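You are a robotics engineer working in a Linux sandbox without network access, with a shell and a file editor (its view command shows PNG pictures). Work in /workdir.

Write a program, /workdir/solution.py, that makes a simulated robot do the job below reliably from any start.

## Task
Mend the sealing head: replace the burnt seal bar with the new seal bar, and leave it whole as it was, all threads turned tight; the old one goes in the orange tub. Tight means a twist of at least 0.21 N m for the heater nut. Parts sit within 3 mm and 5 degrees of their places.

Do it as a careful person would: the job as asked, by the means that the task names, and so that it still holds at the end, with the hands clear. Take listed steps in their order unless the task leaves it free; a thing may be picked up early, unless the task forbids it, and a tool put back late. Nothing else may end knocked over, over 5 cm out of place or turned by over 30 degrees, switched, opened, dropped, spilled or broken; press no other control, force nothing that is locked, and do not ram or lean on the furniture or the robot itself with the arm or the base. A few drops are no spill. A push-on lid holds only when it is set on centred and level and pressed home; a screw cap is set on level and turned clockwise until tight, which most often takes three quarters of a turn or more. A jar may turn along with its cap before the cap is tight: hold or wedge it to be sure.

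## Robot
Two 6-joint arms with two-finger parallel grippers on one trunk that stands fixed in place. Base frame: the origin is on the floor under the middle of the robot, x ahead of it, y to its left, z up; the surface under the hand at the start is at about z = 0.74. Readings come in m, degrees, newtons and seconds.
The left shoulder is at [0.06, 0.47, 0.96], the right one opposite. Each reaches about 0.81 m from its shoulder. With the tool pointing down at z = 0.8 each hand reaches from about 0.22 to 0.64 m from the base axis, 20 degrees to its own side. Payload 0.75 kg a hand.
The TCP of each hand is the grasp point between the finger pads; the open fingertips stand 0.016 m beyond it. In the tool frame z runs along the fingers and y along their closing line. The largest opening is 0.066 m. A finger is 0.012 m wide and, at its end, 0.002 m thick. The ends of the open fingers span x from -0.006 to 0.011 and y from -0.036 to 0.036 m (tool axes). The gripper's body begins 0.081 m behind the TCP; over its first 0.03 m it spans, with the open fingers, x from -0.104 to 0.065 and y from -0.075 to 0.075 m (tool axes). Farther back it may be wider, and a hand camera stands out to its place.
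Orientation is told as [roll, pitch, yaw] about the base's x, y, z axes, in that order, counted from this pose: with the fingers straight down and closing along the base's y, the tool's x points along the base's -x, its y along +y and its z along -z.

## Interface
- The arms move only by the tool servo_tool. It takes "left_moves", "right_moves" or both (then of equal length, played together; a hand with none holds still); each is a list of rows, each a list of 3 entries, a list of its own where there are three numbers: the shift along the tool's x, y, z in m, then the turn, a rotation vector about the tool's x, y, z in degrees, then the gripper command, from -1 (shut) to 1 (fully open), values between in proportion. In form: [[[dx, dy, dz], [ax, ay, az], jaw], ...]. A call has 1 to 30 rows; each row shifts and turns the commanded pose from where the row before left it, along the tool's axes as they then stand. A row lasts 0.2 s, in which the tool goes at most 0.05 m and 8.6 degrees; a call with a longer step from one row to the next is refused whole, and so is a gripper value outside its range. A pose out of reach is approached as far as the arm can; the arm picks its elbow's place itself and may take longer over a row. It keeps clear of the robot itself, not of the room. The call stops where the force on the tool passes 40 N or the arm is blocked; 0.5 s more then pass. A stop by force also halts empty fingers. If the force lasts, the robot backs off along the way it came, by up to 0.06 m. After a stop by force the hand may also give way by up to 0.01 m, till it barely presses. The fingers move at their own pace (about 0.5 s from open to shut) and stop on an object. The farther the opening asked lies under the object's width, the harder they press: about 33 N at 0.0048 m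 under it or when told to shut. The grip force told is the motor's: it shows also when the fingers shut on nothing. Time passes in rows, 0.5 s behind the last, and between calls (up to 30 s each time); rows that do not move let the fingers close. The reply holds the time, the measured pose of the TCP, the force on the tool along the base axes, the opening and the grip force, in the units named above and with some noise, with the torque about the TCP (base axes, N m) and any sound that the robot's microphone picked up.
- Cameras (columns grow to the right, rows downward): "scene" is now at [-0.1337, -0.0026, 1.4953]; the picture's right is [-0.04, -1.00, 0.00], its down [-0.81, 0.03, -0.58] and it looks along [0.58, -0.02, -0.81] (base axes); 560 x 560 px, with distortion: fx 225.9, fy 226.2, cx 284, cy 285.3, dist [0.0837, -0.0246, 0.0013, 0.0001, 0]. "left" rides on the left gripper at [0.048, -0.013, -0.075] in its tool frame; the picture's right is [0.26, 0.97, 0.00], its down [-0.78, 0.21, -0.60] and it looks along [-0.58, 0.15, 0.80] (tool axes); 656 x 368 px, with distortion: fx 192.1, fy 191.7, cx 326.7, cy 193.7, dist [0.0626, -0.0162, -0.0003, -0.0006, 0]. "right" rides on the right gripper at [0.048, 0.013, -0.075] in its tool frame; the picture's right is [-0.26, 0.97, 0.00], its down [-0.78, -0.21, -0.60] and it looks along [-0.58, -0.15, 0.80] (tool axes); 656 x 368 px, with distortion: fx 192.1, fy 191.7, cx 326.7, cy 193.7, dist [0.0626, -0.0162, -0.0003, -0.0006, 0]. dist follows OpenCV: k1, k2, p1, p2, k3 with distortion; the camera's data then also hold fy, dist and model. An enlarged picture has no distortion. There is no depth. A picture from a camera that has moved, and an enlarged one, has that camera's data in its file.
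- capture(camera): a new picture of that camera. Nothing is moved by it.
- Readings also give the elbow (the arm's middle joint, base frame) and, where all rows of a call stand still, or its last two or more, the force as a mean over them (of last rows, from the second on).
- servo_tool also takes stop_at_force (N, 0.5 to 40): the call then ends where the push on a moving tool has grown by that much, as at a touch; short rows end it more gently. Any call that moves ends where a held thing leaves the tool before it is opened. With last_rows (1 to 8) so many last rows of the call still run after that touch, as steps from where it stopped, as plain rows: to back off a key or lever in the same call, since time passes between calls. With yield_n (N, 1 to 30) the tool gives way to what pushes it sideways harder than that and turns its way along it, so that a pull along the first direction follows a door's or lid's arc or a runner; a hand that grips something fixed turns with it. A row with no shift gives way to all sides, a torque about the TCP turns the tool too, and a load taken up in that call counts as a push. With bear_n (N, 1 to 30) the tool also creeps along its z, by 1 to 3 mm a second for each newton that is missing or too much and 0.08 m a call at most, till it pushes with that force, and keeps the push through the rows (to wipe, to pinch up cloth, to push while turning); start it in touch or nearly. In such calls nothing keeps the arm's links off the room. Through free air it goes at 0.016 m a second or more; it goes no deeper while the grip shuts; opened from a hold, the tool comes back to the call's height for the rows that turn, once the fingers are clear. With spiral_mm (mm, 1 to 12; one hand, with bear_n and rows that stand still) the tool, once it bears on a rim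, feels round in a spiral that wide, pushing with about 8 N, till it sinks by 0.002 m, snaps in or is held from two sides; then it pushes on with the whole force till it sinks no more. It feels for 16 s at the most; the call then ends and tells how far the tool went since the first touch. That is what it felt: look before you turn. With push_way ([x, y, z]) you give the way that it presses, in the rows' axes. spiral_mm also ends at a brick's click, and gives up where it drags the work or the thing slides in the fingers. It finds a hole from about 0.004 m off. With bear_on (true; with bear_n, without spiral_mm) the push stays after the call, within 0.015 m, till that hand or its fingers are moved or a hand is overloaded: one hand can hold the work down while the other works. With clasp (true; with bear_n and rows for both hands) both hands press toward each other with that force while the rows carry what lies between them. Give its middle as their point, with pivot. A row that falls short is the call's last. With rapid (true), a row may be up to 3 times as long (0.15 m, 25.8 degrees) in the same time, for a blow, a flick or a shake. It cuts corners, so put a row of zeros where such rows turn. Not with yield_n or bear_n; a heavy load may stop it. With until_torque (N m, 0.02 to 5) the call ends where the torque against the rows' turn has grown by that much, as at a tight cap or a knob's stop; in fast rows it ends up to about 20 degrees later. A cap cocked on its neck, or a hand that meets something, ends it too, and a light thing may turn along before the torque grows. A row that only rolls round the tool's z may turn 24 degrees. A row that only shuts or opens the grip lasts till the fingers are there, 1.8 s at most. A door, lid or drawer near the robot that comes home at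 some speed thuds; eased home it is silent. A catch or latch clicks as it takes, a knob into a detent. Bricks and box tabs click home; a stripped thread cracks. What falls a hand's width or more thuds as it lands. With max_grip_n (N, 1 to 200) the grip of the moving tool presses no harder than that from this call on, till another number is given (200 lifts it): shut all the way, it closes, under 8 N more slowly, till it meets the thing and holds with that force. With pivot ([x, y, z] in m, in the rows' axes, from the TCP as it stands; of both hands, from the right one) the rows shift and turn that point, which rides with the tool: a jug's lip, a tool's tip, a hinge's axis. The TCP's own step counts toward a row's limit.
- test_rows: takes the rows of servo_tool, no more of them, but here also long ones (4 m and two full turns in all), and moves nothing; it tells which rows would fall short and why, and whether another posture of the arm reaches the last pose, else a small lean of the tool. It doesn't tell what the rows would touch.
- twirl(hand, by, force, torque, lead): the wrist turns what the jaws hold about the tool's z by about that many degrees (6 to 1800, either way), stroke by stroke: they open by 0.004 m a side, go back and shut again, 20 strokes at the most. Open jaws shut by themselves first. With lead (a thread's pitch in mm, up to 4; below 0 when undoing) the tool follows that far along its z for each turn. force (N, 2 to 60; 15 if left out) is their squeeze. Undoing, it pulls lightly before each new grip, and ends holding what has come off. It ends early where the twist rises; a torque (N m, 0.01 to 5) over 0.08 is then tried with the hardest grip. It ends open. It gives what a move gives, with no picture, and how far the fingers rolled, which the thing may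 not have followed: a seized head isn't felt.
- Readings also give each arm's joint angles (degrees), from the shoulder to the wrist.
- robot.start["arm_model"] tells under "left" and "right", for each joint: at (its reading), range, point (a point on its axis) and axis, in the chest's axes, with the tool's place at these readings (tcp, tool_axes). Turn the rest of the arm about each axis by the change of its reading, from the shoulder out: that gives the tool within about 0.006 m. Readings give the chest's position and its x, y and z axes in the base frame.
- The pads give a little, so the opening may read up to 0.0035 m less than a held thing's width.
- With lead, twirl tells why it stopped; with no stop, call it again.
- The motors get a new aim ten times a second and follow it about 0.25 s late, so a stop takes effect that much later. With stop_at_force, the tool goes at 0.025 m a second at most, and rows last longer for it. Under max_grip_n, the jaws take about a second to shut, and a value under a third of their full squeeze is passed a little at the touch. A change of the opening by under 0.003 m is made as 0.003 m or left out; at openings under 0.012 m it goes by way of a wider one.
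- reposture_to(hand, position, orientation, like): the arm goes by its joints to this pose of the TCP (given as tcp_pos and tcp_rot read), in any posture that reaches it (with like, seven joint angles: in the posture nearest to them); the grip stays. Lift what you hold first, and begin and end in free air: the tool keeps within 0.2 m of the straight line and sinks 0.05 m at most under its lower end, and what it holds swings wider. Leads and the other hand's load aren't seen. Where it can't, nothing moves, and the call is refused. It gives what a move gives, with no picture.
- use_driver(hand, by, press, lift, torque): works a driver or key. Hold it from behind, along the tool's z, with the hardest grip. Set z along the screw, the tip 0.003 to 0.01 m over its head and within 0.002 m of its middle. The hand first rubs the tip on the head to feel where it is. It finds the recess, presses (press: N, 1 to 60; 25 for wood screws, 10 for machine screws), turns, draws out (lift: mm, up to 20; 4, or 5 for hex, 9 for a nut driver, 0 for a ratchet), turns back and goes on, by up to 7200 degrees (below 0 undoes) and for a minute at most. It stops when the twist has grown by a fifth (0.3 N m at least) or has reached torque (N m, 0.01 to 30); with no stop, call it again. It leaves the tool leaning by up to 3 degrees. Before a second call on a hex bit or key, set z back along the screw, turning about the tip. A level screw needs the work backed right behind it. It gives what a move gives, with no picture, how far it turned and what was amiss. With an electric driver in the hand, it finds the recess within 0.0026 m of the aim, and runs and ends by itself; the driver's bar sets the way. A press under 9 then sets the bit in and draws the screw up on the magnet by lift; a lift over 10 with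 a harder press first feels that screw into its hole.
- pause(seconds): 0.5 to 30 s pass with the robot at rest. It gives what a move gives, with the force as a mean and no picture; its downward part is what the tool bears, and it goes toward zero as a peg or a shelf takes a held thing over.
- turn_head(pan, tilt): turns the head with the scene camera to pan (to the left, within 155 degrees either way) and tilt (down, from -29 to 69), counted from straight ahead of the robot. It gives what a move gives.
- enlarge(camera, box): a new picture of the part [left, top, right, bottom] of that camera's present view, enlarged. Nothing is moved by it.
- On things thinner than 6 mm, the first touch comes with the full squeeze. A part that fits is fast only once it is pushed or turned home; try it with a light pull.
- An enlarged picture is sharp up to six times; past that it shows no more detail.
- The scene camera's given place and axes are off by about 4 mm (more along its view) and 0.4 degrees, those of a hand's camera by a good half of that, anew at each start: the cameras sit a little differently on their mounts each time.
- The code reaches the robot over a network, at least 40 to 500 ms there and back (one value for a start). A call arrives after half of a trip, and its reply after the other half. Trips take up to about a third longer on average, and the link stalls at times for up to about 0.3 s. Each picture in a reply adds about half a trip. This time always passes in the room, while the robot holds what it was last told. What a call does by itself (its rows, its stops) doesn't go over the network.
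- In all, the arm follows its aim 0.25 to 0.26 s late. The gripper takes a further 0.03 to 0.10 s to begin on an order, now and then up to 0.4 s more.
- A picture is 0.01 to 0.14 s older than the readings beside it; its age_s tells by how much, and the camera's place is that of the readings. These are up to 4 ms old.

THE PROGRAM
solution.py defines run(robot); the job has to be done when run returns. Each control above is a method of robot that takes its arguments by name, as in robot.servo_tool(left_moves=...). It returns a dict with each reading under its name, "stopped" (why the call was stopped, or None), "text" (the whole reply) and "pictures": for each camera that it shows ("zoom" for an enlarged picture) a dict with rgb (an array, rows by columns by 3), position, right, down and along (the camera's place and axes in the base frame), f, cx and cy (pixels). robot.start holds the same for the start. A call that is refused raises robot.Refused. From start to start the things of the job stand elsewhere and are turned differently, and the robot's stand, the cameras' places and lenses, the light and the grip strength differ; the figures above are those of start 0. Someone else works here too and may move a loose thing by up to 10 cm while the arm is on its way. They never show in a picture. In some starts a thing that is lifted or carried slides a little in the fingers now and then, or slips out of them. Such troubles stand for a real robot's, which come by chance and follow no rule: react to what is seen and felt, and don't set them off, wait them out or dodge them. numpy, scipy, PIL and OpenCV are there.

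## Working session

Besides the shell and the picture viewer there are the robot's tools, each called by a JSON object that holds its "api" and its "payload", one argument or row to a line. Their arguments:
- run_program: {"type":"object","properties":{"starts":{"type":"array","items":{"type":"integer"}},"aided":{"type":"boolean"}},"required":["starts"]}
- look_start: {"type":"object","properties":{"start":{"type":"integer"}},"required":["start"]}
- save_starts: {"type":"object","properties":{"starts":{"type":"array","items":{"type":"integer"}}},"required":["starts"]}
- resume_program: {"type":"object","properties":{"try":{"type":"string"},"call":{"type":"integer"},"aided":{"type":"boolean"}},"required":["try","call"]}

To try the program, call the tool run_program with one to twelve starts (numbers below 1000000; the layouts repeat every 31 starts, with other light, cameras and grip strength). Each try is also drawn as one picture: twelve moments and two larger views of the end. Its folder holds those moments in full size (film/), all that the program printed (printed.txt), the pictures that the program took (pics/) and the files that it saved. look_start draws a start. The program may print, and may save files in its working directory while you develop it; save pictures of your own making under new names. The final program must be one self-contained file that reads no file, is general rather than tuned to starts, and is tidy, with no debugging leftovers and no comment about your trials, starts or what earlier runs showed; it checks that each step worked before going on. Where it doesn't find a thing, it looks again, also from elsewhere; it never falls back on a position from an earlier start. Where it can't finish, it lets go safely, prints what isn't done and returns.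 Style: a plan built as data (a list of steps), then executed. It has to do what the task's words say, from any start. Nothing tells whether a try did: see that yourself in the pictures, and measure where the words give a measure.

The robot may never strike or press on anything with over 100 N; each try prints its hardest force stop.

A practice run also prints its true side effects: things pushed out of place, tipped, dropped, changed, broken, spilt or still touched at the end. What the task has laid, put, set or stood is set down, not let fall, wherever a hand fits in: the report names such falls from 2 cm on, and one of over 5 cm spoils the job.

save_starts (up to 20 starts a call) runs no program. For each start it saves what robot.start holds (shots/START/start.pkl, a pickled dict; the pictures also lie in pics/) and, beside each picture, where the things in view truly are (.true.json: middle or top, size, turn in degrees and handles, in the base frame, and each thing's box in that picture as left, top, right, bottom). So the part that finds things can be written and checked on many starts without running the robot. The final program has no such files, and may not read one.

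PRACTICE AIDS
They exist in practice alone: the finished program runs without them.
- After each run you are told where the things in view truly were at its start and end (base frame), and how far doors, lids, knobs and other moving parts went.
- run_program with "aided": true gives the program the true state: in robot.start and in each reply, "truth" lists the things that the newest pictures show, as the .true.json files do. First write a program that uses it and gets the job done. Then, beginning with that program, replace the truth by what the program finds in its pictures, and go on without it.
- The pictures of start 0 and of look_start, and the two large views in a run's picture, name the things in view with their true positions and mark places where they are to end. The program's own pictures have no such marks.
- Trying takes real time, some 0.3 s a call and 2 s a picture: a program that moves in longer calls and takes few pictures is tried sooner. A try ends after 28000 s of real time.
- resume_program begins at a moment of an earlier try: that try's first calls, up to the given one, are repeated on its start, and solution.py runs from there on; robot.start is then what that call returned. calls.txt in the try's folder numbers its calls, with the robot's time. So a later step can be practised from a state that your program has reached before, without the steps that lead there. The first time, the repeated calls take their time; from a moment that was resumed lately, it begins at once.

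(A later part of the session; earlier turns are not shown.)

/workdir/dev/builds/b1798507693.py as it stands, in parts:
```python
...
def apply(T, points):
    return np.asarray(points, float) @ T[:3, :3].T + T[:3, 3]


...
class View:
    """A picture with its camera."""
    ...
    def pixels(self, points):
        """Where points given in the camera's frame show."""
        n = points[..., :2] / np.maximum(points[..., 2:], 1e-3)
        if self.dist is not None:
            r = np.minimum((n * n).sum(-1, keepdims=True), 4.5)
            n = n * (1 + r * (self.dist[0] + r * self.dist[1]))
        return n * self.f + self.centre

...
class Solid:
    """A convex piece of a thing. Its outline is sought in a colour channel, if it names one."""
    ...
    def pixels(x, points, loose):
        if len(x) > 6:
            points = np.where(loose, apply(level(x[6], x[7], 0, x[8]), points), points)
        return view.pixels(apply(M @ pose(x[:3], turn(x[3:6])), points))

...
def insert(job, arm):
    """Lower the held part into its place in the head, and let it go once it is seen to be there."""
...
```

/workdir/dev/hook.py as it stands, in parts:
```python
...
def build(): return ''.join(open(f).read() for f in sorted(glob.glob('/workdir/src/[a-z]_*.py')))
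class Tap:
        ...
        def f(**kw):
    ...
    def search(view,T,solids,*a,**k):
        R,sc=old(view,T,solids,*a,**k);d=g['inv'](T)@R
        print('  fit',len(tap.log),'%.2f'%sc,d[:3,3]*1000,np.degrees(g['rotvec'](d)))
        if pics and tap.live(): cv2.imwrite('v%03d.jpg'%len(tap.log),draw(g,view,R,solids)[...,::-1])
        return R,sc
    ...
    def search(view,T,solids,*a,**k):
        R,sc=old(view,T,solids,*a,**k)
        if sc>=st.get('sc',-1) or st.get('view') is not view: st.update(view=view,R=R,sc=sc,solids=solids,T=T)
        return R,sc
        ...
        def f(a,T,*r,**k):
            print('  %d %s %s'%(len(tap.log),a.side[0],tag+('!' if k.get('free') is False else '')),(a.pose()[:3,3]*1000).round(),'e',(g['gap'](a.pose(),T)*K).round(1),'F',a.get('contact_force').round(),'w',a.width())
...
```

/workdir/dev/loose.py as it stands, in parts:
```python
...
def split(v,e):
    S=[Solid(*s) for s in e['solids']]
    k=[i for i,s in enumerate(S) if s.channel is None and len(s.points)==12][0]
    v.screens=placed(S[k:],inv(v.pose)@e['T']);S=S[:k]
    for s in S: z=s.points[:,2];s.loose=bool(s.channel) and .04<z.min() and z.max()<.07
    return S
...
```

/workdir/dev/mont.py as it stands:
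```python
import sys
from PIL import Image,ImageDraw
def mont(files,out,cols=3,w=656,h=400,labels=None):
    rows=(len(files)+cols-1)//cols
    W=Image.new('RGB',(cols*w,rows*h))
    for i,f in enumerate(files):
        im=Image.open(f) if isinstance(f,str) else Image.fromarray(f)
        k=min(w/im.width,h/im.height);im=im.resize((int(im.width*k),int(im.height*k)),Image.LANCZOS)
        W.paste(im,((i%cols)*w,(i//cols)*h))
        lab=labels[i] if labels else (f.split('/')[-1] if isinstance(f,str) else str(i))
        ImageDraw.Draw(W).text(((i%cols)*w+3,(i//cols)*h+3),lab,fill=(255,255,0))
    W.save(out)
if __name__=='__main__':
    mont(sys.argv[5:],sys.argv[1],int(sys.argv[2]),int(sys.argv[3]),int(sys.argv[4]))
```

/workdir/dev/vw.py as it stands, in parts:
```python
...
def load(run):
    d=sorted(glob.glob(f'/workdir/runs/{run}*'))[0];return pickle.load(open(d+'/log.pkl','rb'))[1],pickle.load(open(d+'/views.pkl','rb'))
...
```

{"api": "run_program", "payload": {
  "starts": [45,46,49,54,55,36,38,39],
  "aided": true
}}

```text
start 45: the program ran to its end; ended at 1142 s after 693 calls; force stops 1, the hardest at 40 N; side effects: none; picture: runs/041_start45/film.png
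truly, at the start (base frame, m): head carrier middle [0.437, -0.098, 0.778], turned -121.0 degrees; new seal bar middle [0.442, 0.158, 0.758], turned -51.0 degrees; heater block middle [0.437, -0.098, 0.795], turned -121.0 degrees; heater nut middle [0.465, -0.052, 0.809], turned -121.0 degrees; heater nut middle [0.41, -0.144, 0.809], turned -121.0 degrees; burnt seal bar middle [0.437, -0.098, 0.772], turned -121.0 degrees; orange tub top [0.393, -0.321, 0.743], turned -116.0 degrees; orange tub middle [0.393, -0.321, 0.757], turned -116.0 degrees; repair kit board middle [0.397, 0.284, 0.744], turned -91.0 degrees; leaflet middle [0.664, 0.003, 0.873], turned -86.0 degrees
truly, at the end (base frame, m): head carrier middle [0.331, 0.007, 0.778], turned -112.0 degrees; new seal bar middle [0.352, 0.349, 0.76], turned -98.0 degrees; heater block middle [0.484, 0.488, 0.757], turned 86.0 degrees; heater nut middle [0.45, 0.295, 0.757], turned -45.0 degrees; heater nut middle [0.504, -0.157, 0.749], turned 90.0 degrees; burnt seal bar middle [0.346, 0.235, 0.76], turned -132.0 degrees; orange tub top [0.393, -0.321, 0.743], turned -116.0 degrees; orange tub middle [0.393, -0.321, 0.757], turned -116.0 degrees; repair kit board middle [0.397, 0.284, 0.744], turned -91.0 degrees; air filter middle [0.66, 0.36, 0.747], turned 96.0 degrees
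DROP left nut table [462. 300. 815.] ([448, 294, 757], -45.0, 0) [4:133]
DROP new bar table [360. 216. 813.] ([357, 234, 758], -33.0, 0) [5:161]
DROP new bar table [372. 329. 814.] ([330, 329, 760], 62.0, 90) [5:189]
DROP new bar table [370. 286. 815.] ([370, 315, 758], -9.0, 180) [5:217]
  stop 325 stopped in row 5 (right hand): the held thing left the tool; the commanded pose is now the measured one [7:324]
  trouble the right arm was stopped on its way [7:325]
DROP right nut table [ 397. -127.  862.] ([395, -93, 749], -104.0, 180) [7:332]
DROP right nut table [ 391. -183.  812.] ([504, -157, 749], 90.0, 180) [7:361]
DROP heater block head [392.  53. 854.] ([450, 65, 753], -59.0, 0) [8:397]
  stop 417 stopped in row 7 (left hand): the held thing left the tool; the commanded pose is now the measured one [8:416]
DROP heater block head [379.  49. 853.] ([471, 32, 755], -91.0, 90) [8:435]
DROP heater block table [429. 313. 815.] ([419, 327, 761], -93.0, 0) [8:464]
DROP heater block table [479. 493. 815.] ([484, 488, 757], 86.0, 3) [8:492]
DROP burnt bar head [359.  31. 853.] ([380, 27, 777], -152.0, 99) [9:526]
DROP burnt bar table [357. 224. 815.] ([346, 235, 760], -132.0, 90) [9:555]
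DROP new bar head [334.  25. 852.] ([330, 24, 778], -96.0, 180) [10:582]
DROP new bar head [387.  44. 857.] ([381, 53, 774], -98.0, 90) [10:610]
  stop 629 stopped in row 1 (left hand): the force on the tool passed its limit at 40 N (the readings are from after the stop); the commanded pose is  [10:628]
  stop 630 stopped in row 6 (left hand): the arm was blocked (hand on something outside); the commanded pose is now the measured one [10:629]
  stop 637 stopped in row 5 (left hand): the arm was blocked; the commanded pose is now the measured one [10:636]
DROP new bar head [395.  40. 855.] ([431, 9, 752], -128.0, 90) [10:652]
DROP new bar table [375. 358. 813.] ([352, 349, 760], -98.0, 90) [10:681]
The sealing head is mended. [10:693]
calls 693 real 1082

start 46: the program ran to its end; ended at 896 s after 521 calls; force stops 0; side effects: w seal bar on the floor; w burnt bar on the floor; w burnt bar was dropped, not set down; picture: runs/041_start46/film.png
truly, at the start (base frame, m): head carrier middle [0.344, -0.022, 0.778], turned -90.0 degrees; new seal bar middle [0.332, 0.24, 0.758], turned 30.0 degrees; heater block middle [0.344, -0.022, 0.795], turned -90.0 degrees; heater nut middle [0.345, 0.032, 0.809], turned -90.0 degrees; heater nut middle [0.344, -0.076, 0.809], turned -90.0 degrees; burnt seal bar middle [0.344, -0.022, 0.772], turned -90.0 degrees; orange tub top [0.431, -0.289, 0.743], turned -56.0 degrees; orange tub middle [0.431, -0.289, 0.757], turned -56.0 degrees; leaflet middle [0.724, 0.016, 0.873], turned -91.0 degrees; repair kit board middle [0.429, 0.317, 0.744], turned -88.0 degrees
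truly, at the end (base frame, m): head carrier middle [0.336, -0.006, 0.778], turned -89.0 degrees; new seal bar middle [0.45, 0.001, 0.01], turned 142.0 degrees; heater block middle [0.605, -0.45, 0.753], turned -92.0 degrees; heater nut middle [0.499, 0.343, 0.757], turned 163.0 degrees; heater nut middle [0.336, -0.16, 0.749], turned -136.0 degrees; burnt seal bar middle [0.248, -0.106, 0.01], turned -85.0 degrees; orange tub top [0.431, -0.289, 0.743], turned -56.0 degrees; repair kit board middle [0.429, 0.317, 0.744], turned -88.0 degrees; orange tub middle [0.431, -0.289, 0.757], turned -56.0 degrees
DROP left nut table [459. 330. 813.] ([499, 343, 757], 163.0, 180) [4:124]
DROP new bar table [413. 387. 813.] ([410, 394, 760], 22.0, 90) [5:152]
DROP new bar table [462. 281. 813.] ([456, 265, 760], -70.0, 90) [5:180]
DROP new bar table [476. 248. 814.] ([496, 252, 758], -77.0, 180) [5:208]
DROP right nut table [ 573. -432.  814.] ([561, -428, 755], -134.0, 90) [7:323]
DROP right nut table [ 383. -170.  815.] ([336, -160, 749], -136.0, 0) [7:351]
DROP heater block head [302. -70. 855.] ([291, -73, 775], -100.0, 0) [8:387]
DROP heater block head [384. -58. 855.] ([479, -27, 753], -63.0, 0) [8:415]
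DROP heater block table [ 577. -450.  811.] ([572, -452, 753], 163.0, 0) [8:444]
DROP heater block table [ 570. -443.  817.] ([605, -450, 753], -92.0, 0) [8:472]
  sound 501 ['heard:thud'] [9:500]
DROP burnt bar head [296. -19. 855.] ([248, -106, 10], -85.0, 0) [9:506]
  sound 516 ['heard:thud, thud'] [10:515]
DROP new bar head [317.  -0. 857.] ([450, 1, 10], 142.0, 0) [10:521]
The sealing head is mended. [10:521]
calls 521 real 852

start 49: the program ran to its end; ended at 744 s after 520 calls; force stops 0; side effects: none; picture: runs/041_start49/film.png
truly, at the start (base frame, m): head carrier middle [0.433, -0.076, 0.778], turned -122.0 degrees; new seal bar middle [0.308, 0.221, 0.758], turned -110.0 degrees; heater block middle [0.433, -0.076, 0.795], turned -122.0 degrees; heater nut middle [0.462, -0.03, 0.809], turned -122.0 degrees; heater nut middle [0.404, -0.122, 0.809], turned -122.0 degrees; burnt seal bar middle [0.433, -0.076, 0.772], turned -122.0 degrees; orange tub top [0.42, -0.324, 0.743], turned -62.0 degrees; orange tub middle [0.42, -0.324, 0.757], turned -62.0 degrees; repair kit board middle [0.43, 0.281, 0.744], turned -98.0 degrees; leaflet middle [0.742, -0.055, 0.873], turned -75.0 degrees
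truly, at the end (base frame, m): 
truly, parts that move: heat sealer arm turns from 0 (shut) to 22 (open) degrees: -0 at the start, -0 to -0 on the way, -0 at the end
DROP left nut table [488. 282. 814.] ([486, 275, 757], -98.0, 0) [4:125]
DROP new bar table [413. 215. 815.] ([419, 202, 758], -3.0, 0) [5:153]
DROP new bar table [407. 336. 815.] ([409, 323, 760], 16.0, 90) [5:181]
  stop 200 stopped in row 6 (left hand): the held thing left the tool; the commanded pose is now the measured one [5:199]
DROP new bar table [486. 349. 815.] ([488, 359, 760], 33.0, 90) [5:215]
DROP right nut table [ 445. -140.  815.] ([435, -160, 755], -166.0, 90) [7:326]
DROP right nut table [ 381. -164.  814.] ([368, -165, 806], -94.0, 119) [7:354]
DROP heater block head [380. -13. 856.] ([349, -2, 795], -121.0, 0) [8:390]
DROP no pick heater block [8:420]
DROP burnt bar head [399.  18. 854.] ([349, -3, 772], -121.0, 0) [9:444]
DROP no pick burnt bar [9:472]
DROP new bar head [397.  46. 854.] ([488, 359, 760], 33.0, 90) [10:488]
DROP no pick new bar [10:515]
The sealing head is mended. [10:520]
calls 520 real 736

start 54: the program ran to its end; ended at 782 s after 542 calls; force stops 2, the hardest at 46 N; side effects: none; picture: runs/041_start54/film.png
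truly, at the start (base frame, m): head carrier middle [0.431, -0.125, 0.778], turned -83.0 degrees; new seal bar middle [0.463, 0.203, 0.758], turned 10.0 degrees; heater block middle [0.431, -0.125, 0.795], turned -83.0 degrees; heater nut middle [0.425, -0.072, 0.809], turned -83.0 degrees; heater nut middle [0.437, -0.179, 0.809], turned -83.0 degrees; burnt seal bar middle [0.431, -0.125, 0.772], turned -83.0 degrees; orange tub top [0.475, -0.311, 0.743], turned -94.0 degrees; orange tub middle [0.475, -0.311, 0.757], turned -94.0 degrees; repair kit board middle [0.496, 0.299, 0.744], turned -96.0 degrees
truly, at the end (base frame, m): 
truly, parts that move: heat sealer arm turns from 0 (shut) to 22 (open) degrees: -0 at the start, -0 to -0 on the way, -0 at the end
DROP left nut table [496. 333. 817.] ([500, 319, 757], 19.0, 0) [4:133]
DROP new bar table [562. 370. 814.] ([543, 359, 760], -61.0, 90) [5:161]
DROP new bar table [562. 372. 813.] ([561, 348, 760], -75.0, 90) [5:189]
DROP new bar table [554. 376. 815.] ([557, 349, 760], -1.0, 90) [5:217]
DROP right nut table [ 435. -137.  816.] ([410, -122, 755], -116.0, 90) [7:332]
DROP right nut table [ 426. -143.  816.] ([429, -218, 749], 156.0, 180) [7:361]
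DROP heater block head [355.  20. 855.] ([345, 7, 795], -83.0, 0) [8:394]
DROP no pick heater block [8:422]
  stop 437 stopped in row 1 (left hand): the force on the tool passed its limit at 46 N (the readings are from after the stop); the commanded pose is  [9:436]
  trouble the fingers have met something [9:438]
DROP burnt bar head [355.   5. 814.] ([346, 6, 772], -83.0, 0) [9:446]
  stop 472 stopped in row 10 (left hand): the force on the tool passed its limit at 40 N (the readings are from after the stop); the commanded pose is [9:471]
DROP burnt bar table [463. 387. 814.] ([346, 6, 772], -83.0, 0) [9:484]
DROP new bar head [393.  40. 854.] ([557, 349, 760], -1.0, 90) [10:512]
DROP no pick new bar [10:539]
The sealing head is mended. [10:542]
calls 542 real 800

start 55: the program ran to its end; ended at 942 s after 679 calls; force stops 1, the hardest at 40 N; side effects: none; picture: runs/041_start55/film.png
truly, at the start (base frame, m): head carrier middle [0.362, -0.058, 0.778], turned -116.0 degrees; new seal bar middle [0.425, 0.205, 0.758], turned 20.0 degrees; heater block middle [0.362, -0.058, 0.795], turned -116.0 degrees; heater nut middle [0.386, -0.01, 0.809], turned -116.0 degrees; heater nut middle [0.338, -0.107, 0.809], turned -116.0 degrees; burnt seal bar middle [0.362, -0.058, 0.772], turned -116.0 degrees; orange tub top [0.36, -0.296, 0.743], turned -83.0 degrees; orange tub middle [0.36, -0.296, 0.757], turned -83.0 degrees; repair kit board middle [0.386, 0.275, 0.744], turned -101.0 degrees; leaflet middle [0.691, 0.004, 0.873], turned -92.0 degrees
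truly, at the end (base frame, m): head carrier middle [0.345, -0.008, 0.778], turned -115.0 degrees; new seal bar middle [0.354, 0.269, 0.758], turned 86.0 degrees; heater block middle [0.562, -0.357, 0.753], turned -79.0 degrees; heater nut middle [0.386, 0.338, 0.763], turned -36.0 degrees; heater nut middle [0.465, -0.153, 0.749], turned -136.0 degrees; burnt seal bar middle [0.451, 0.329, 0.76], turned -113.0 degrees; orange tub top [0.36, -0.296, 0.743], turned -83.0 degrees; orange tub middle [0.36, -0.296, 0.757], turned -83.0 degrees; repair kit board middle [0.386, 0.275, 0.744], turned -101.0 degrees; air filter middle [0.66, 0.36, 0.747], turned 96.0 degrees
DROP left nut table [382. 329. 814.] ([386, 338, 763], -36.0, 90) [4:125]
DROP new bar table [574. 448. 814.] ([590, 391, 750], 92.0, 178) [5:153]
DROP new bar table [458. 308. 812.] ([491, 325, 758], -173.0, 180) [5:181]
DROP new bar table [331. 239. 815.] ([356, 229, 758], 86.0, 180) [5:209]
DROP right nut table [ 558. -323.  818.] ([559, -326, 749], 172.0, 0) [7:323]
DROP right nut table [ 421. -156.  813.] ([465, -141, 749], -61.0, 180) [7:351]
DROP heater block head [346. -66. 855.] ([426, -127, 753], -131.0, 180) [8:390]
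  stop 410 stopped in row 6 (right hand): the held thing left the tool; the commanded pose is now the measured one [8:409]
  stop 416 stopped in row 1 (right hand): the force on the tool passed its limit at 40 N (the readings are from after the stop); the commanded pose is [8:415]
DROP heater block head [332. -46. 856.] ([423, -116, 753], -113.0, 0) [8:430]
DROP heater block table [ 521. -423.  811.] ([535, -423, 753], -99.0, 0) [8:459]
DROP heater block table [ 567. -370.  812.] ([562, -357, 753], -79.0, 0) [8:487]
DROP burnt bar head [319.  -4. 854.] ([243, 78, 752], 159.0, 90) [9:526]
DROP burnt bar table [466. 331. 814.] ([451, 329, 760], -113.0, 90) [9:555]
DROP new bar head [382.  -8. 852.] ([327, 17, 775], 59.0, 19) [10:582]
DROP new bar head [375.  46. 855.] ([486, 73, 750], 35.0, 180) [10:610]
DROP new bar head [404.  14. 847.] ([394, 17, 777], 44.0, 170) [10:638]
DROP new bar table [341. 278. 815.] ([354, 269, 758], 86.0, 180) [10:667]
The sealing head is mended. [10:679]
calls 679 real 933

start 36: the program ran to its end; ended at 959 s after 673 calls; force stops 1, the hardest at 40 N; side effects: none; picture: runs/041_start36/film.png
truly, at the start (base frame, m): head carrier middle [0.333, -0.092, 0.778], turned -105.0 degrees; new seal bar middle [0.455, 0.198, 0.758], turned -35.0 degrees; heater block middle [0.333, -0.092, 0.795], turned -105.0 degrees; heater nut middle [0.347, -0.04, 0.809], turned -105.0 degrees; heater nut middle [0.319, -0.144, 0.809], turned -105.0 degrees; burnt seal bar middle [0.333, -0.092, 0.772], turned -105.0 degrees; orange tub top [0.341, -0.305, 0.743], turned -101.0 degrees; orange tub middle [0.341, -0.305, 0.757], turned -101.0 degrees; repair kit board middle [0.371, 0.329, 0.744], turned -86.0 degrees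; leaflet middle [0.686, 0.056, 0.873], turned -90.0 degrees
truly, at the end (base frame, m): 
DROP left nut table [357. 262. 816.] ([367, 262, 761], -123.0, 46) [4:132]
DROP new bar table [427. 364. 814.] ([413, 370, 758], -90.0, 0) [5:160]
DROP new bar table [429. 125. 816.] ([459, 125, 752], 60.0, 90) [5:188]
DROP new bar table [413. 352. 817.] ([403, 346, 760], -156.0, 90) [5:216]
DROP right nut table [ 530. -409.  817.] ([481, -454, 749], 11.0, 180) [7:337]
DROP right nut table [ 402. -185.  816.] ([435, -198, 749], 49.0, 180) [7:365]
DROP heater block head [314. -75. 852.] ([314, -98, 775], -146.0, 0) [8:404]
  stop 422 stopped in row 10 (right hand): the force on the tool passed its limit at 40 N (the readings are from after the stop); the commanded pose i [8:421]
DROP heater block head [297. -55. 856.] ([359, -65, 777], -32.0, 97) [8:437]
DROP heater block table [ 529. -349.  813.] ([530, -292, 755], 18.0, 90) [8:466]
DROP heater block table [ 540. -440.  814.] ([586, -439, 753], 63.0, 180) [8:494]
DROP burnt bar head [297. -20. 854.] ([325, -19, 778], -101.0, 136) [9:530]
DROP burnt bar table [ 510. -258.  812.] ([583, -287, 752], -68.0, 90) [9:559]
DROP new bar head [317.  20. 858.] ([327, 6, 780], 34.0, 172) [10:586]
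DROP new bar head [312.  24. 859.] ([299, -32, 777], -108.0, 11) [10:614]
DROP new bar head [243. -94. 857.] ([245, -89, 845], -135.0, 9) [10:642]
DROP no pick new bar [10:670]
The sealing head is mended. [10:673]
calls 673 real 951

start 38: the program ran to its end; ended at 707 s after 518 calls; force stops 0; side effects: none; picture: runs/041_start38/film.png
truly, at the start (base frame, m): head carrier middle [0.389, -0.019, 0.778], turned -82.0 degrees; new seal bar middle [0.473, 0.206, 0.758], turned 62.0 degrees; heater block middle [0.389, -0.019, 0.795], turned -82.0 degrees; heater nut middle [0.381, 0.035, 0.809], turned -82.0 degrees; heater nut middle [0.396, -0.072, 0.809], turned -82.0 degrees; burnt seal bar middle [0.389, -0.019, 0.772], turned -82.0 degrees; orange tub top [0.447, -0.343, 0.743], turned -96.0 degrees; repair kit board middle [0.487, 0.299, 0.744], turned -86.0 degrees; orange tub middle [0.447, -0.343, 0.757], turned -96.0 degrees
truly, at the end (base frame, m): 
DROP left nut table [457. 311. 815.] ([416, 295, 757], -49.0, 180) [4:131]
DROP new bar table [543. 364. 816.] ([532, 370, 760], 125.0, 90) [5:159]
DROP new bar table [544. 361. 815.] ([535, 392, 758], -147.0, 0) [5:187]
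DROP new bar table [507. 330. 816.] ([533, 328, 758], -173.0, 0) [5:215]
DROP right nut table [ 386. -189.  815.] ([393, -188, 806], -129.0, 21) [7:327]
DROP no pick right nut [7:354]
DROP heater block head [390. -27. 853.] ([363, -4, 795], -82.0, 0) [8:381]
DROP no pick heater block [8:409]
  trouble the fingers have met something [9:420]
DROP burnt bar head [355.  -3. 802.] ([362, -3, 772], -82.0, 0) [9:427]
DROP burnt bar table [ 513. -212.  816.] ([362, -3, 772], -82.0, 0) [9:460]
DROP new bar head [366.  56. 855.] ([533, 328, 758], -173.0, 0) [10:488]
DROP no pick new bar [10:515]
The sealing head is mended. [10:518]
calls 518 real 720

start 39: the program ran to its end; ended at 999 s after 525 calls; force stops 0; side effects: none; picture: runs/041_start39/film.png
truly, at the start (base frame, m): head carrier middle [0.351, -0.045, 0.778], turned -70.0 degrees; new seal bar middle [0.362, 0.273, 0.758], turned -49.0 degrees; heater block middle [0.351, -0.045, 0.795], turned -70.0 degrees; heater nut middle [0.332, 0.005, 0.809], turned -70.0 degrees; heater nut middle [0.37, -0.096, 0.809], turned -70.0 degrees; burnt seal bar middle [0.351, -0.045, 0.772], turned -70.0 degrees; orange tub top [0.42, -0.304, 0.743], turned -55.0 degrees; orange tub middle [0.42, -0.304, 0.757], turned -55.0 degrees; repair kit board middle [0.426, 0.268, 0.744], turned -85.0 degrees; leaflet middle [0.722, -0.029, 0.873], turned -88.0 degrees
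truly, at the end (base frame, m): 
DROP left nut table [505. 308. 815.] ([506, 311, 757], -48.0, 0) [4:137]
DROP new bar table [460. 207. 817.] ([440, 188, 758], 54.0, 0) [5:165]
DROP new bar table [475. 206. 814.] ([481, 224, 758], -126.0, 0) [5:193]
DROP new bar table [482. 243. 814.] ([470, 237, 758], 144.0, 0) [5:221]
DROP right nut table [ 436. -140.  818.] ([436, -147, 809], -52.0, 26) [7:340]
DROP no pick right nut [7:368]
DROP heater block head [286.  74. 854.] ([345, -4, 795], -69.0, 0) [8:396]
DROP no pick heater block [8:424]
DROP burnt bar head [390. -33. 861.] ([346, -4, 772], -69.0, 0) [9:449]
DROP no pick burnt bar [9:477]
DROP new bar head [374.  39. 858.] ([470, 237, 758], 144.0, 0) [10:493]
DROP no pick new bar [10:520]
The sealing head is mended. [10:525]
calls 525 real 894
```

```bash
cd /workdir; python3 - <<'EOF'
import pickle,glob
for d in sorted(glob.glob('runs/04[01]_*')):
    S,L=pickle.load(open(d+'/log.pkl','rb'))
    e=[i+1 for i,(n,k,r) in enumerate(L) if not isinstance(r,str) and not r.get('truth')]
    print(d,len(L),e[:3],len(e), L[e[0]-1][0] if e else '', L[e[0]-1][2]['text'][-200:].replace('\n','|') if e else '')
EOF
```

```text
runs/040_start14 190 [] 0  
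runs/040_start15 293 [] 0  
runs/040_start18 282 [265, 266, 267] 18 servo_tool t the tool's z of: [280.0, -70.0]|chest position: [0.0, -0.0, 0.9599]|chest axes: [[1.0, 0.0, 0.0], [0.0, 1.0, 0.0], [0.0, 0.0, 1.0]]|head pan, tilt: [-12.3, 47.5]|stops so far: 1, the hardest at 48 N
runs/040_start20 192 [] 0  
runs/040_start21 159 [] 0  
runs/040_start23 266 [232, 233, 234] 35 servo_tool 589]|left joints allow a turn about the tool's z of: [110.0, -240.0]|chest position: [-0.0002, 0.0, 0.9601]|chest axes: [[1.0, 0.0, 0.0], [0.0, 1.0, 0.0], [0.0, 0.0, 1.0]]|head pan, tilt: [-5.7, 59.2]
runs/040_start24 273 [] 0  
runs/040_start4 154 [] 0  
runs/041_start36 673 [636, 637, 638] 38 servo_tool t the tool's z of: [150.0, -200.0]|chest position: [0.0, 0.0001, 0.96]|chest axes: [[1.0, 0.0, 0.0], [0.0, 1.0, 0.0], [0.0, 0.0, 1.0]]|head pan, tilt: [-4.5, 54.9]|stops so far: 1, the hardest at 40 N
runs/041_start38 518 [321, 322, 323] 198 servo_tool 174]|right joints allow a turn about the tool's z of: [150.0, -190.0]|chest position: [-0.0, 0.0001, 0.96]|chest axes: [[1.0, 0.0, 0.0], [0.0, 1.0, 0.0], [0.0, 0.0, 1.0]]|head pan, tilt: [-13.9, 58.4]
runs/041_start39 525 [334, 335, 336] 192 servo_tool |right joints allow a turn about the tool's z of: [260.0, -90.0]|chest position: [-0.0001, -0.0001, 0.9601]|chest axes: [[1.0, 0.0, 0.0], [0.0, 1.0, 0.0], [0.0, 0.0, 1.0]]|head pan, tilt: [-2.2, 59.8]
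runs/041_start45 693 [417, 418, 419] 4 servo_tool 601]|chest axes: [[1.0, 0.0, 0.0], [0.0, 1.0, 0.0], [0.0, 0.0, 1.0]]|head pan, tilt: [-7.9, 60.2]|stopped in row 7 (left hand): the held thing left the tool; the commanded pose is now the measured one
runs/041_start46 521 [] 0  
runs/041_start49 520 [348, 349, 350] 173 servo_tool 71]|right joints allow a turn about the tool's z of: [270.0, -70.0]|chest position: [0.0002, -0.0001, 0.96]|chest axes: [[1.0, 0.0, 0.0], [0.0, 1.0, 0.0], [0.0, 0.0, 1.0]]|head pan, tilt: [-3.1, 55.8]
runs/041_start54 542 [356, 357, 358] 187 pause  37.3, 0.0, 85.4, -24.7, 57.7, 62.0]|right_elbow: [0.202, -0.291, 1.1628]|chest position: [0.0, 0.0, 0.9599]|chest axes: [[1.0, 0.0, 0.0], [0.0, 1.0, 0.0], [0.0, 0.0, 1.0]]|head pan, tilt: [1.1, 46.1]
runs/041_start55 679 [148, 149, 150] 28 pause , 0.0, 135.1, 1.8, 68.1, 6.3]|right_elbow: [-0.0039, -0.477, 1.259]|chest position: [0.0, -0.0001, 0.9601]|chest axes: [[1.0, 0.0, 0.0], [0.0, 1.0, 0.0], [0.0, 0.0, 1.0]]|head pan, tilt: [-10.6, 66.5]
```

View /workdir/runs/041_start49/film.png

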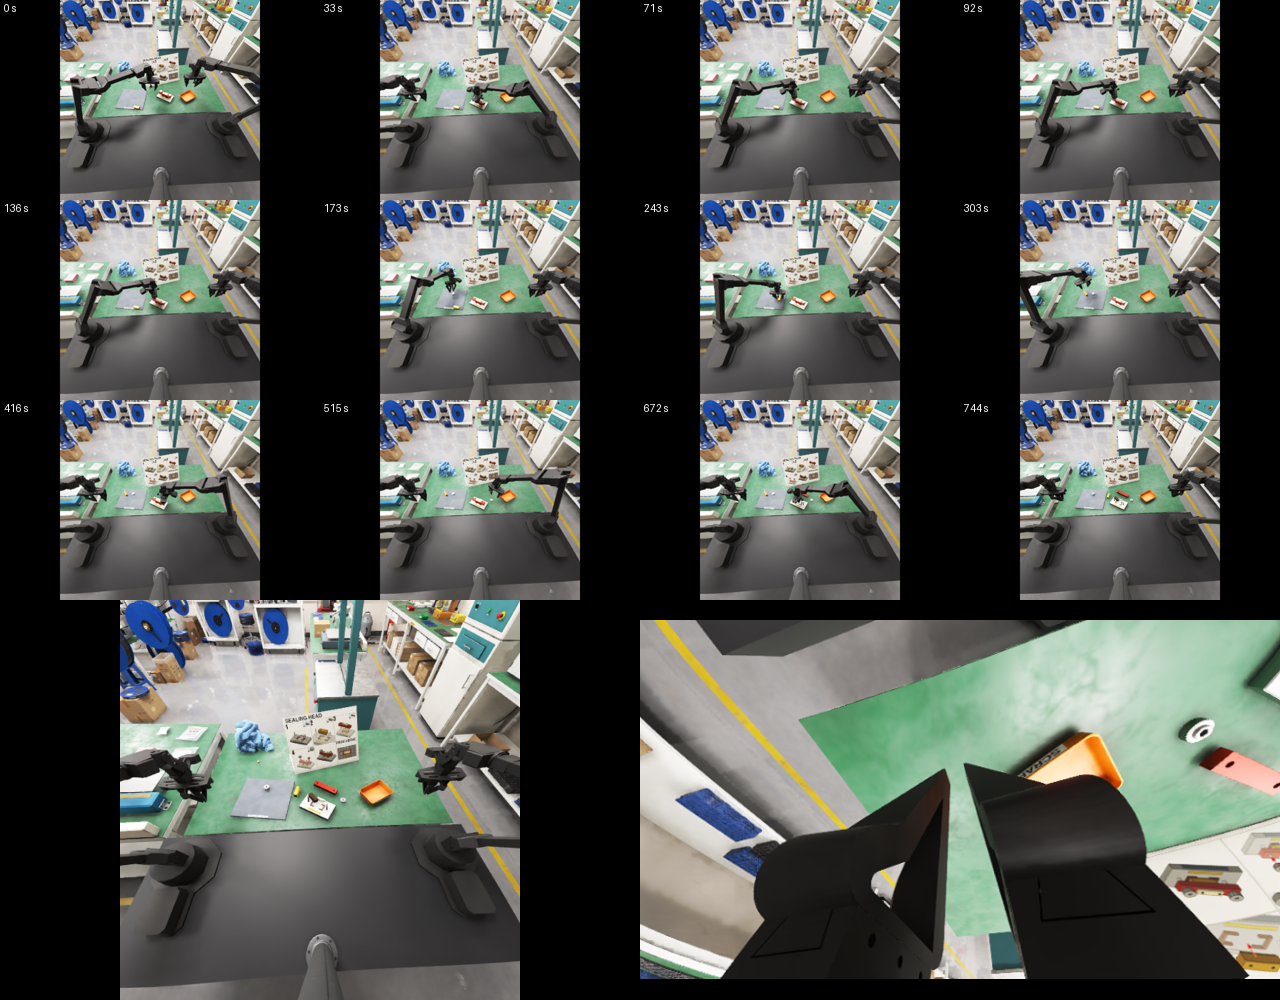

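```bash
cd /workdir/dev; cat > ds.py <<'EOF'
"""dropped-part samples"""
import sys,re;sys.path.insert(0,'/workdir/dev')
from hook import *
from mont import mont
exec(build())
me=sys.modules[__name__].__dict__
def gather():
    out=[]
    for d in sorted(glob.glob('/workdir/runs/04[01]_*')):
        S=pickle.load(open(d+'/samples.pkl','rb'));L=pickle.load(open(d+'/log.pkl','rb'))[1]
        calls=[int(m.group(1)) for l in open(d+'/printed.txt') if l.startswith('DROP') and 'no pick' not in l and (m:=re.search(r':(\d+)\]$',l.strip()))]
        for s,n in zip(S,calls):
            s['id']=d.split('start')[1]+':%d'%n
            if L[n-1][2].get('truth') and len(s['views'])==5 and s['t'] and s['t']['centre'][2]>.7: out.append(s)
    pickle.dump(out,open('/tmp/ds.pkl','wb'));return out
def view(r):
    v=View.__new__(View);v.rgb=r['rgb'];v.size=np.array(v.rgb.shape[1::-1]);v.pose=r['pose'];v.f=r['f'];v.centre=r['centre'];v.dist=None;v.channels={};v.screens=[Solid(p) for p in r['screens']];return v
DS=pickle.load(open('/tmp/ds.pkl','rb')) if os.path.exists('/tmp/ds.pkl') else gather()
def crop(s,k,r=.05,im=None,z=1):
    v=view(s['views'][k]);c=apply(inv(v.pose),np.array(s['t']['centre'])+s['views'][k]['delta']);u=(v.pixels(c)*z).astype(int);R=int(r/c[2]*v.f[0]*z)
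    return np.pad(v.rgb if im is None else im,((R+300,R+300),(R+300,R+300),(0,0)))[u[1]+300:u[1]+300+2*R,u[0]+300:u[0]+300+2*R]
if __name__=='__main__':
    import collections;print(collections.Counter(s['name'] for s in DS))
    for key,f in(('nut','a'),('new bar','b')):
        X=[(i,s) for i,s in enumerate(DS) if key in s['name']]
        mont([crop(s,1,.035 if key=='nut' else .05) for i,s in X],f+'.png',9,210,210,['%d %s t%d'%(i,s['id'],s['t']['tilt']) for i,s in X])
EOF
rm -f /tmp/ds.pkl; python3 ds.py
```

```text
Counter({'left nut': 35, 'new bar': 33, 'heater block': 16, 'right nut': 10, 'burnt bar': 6})
```

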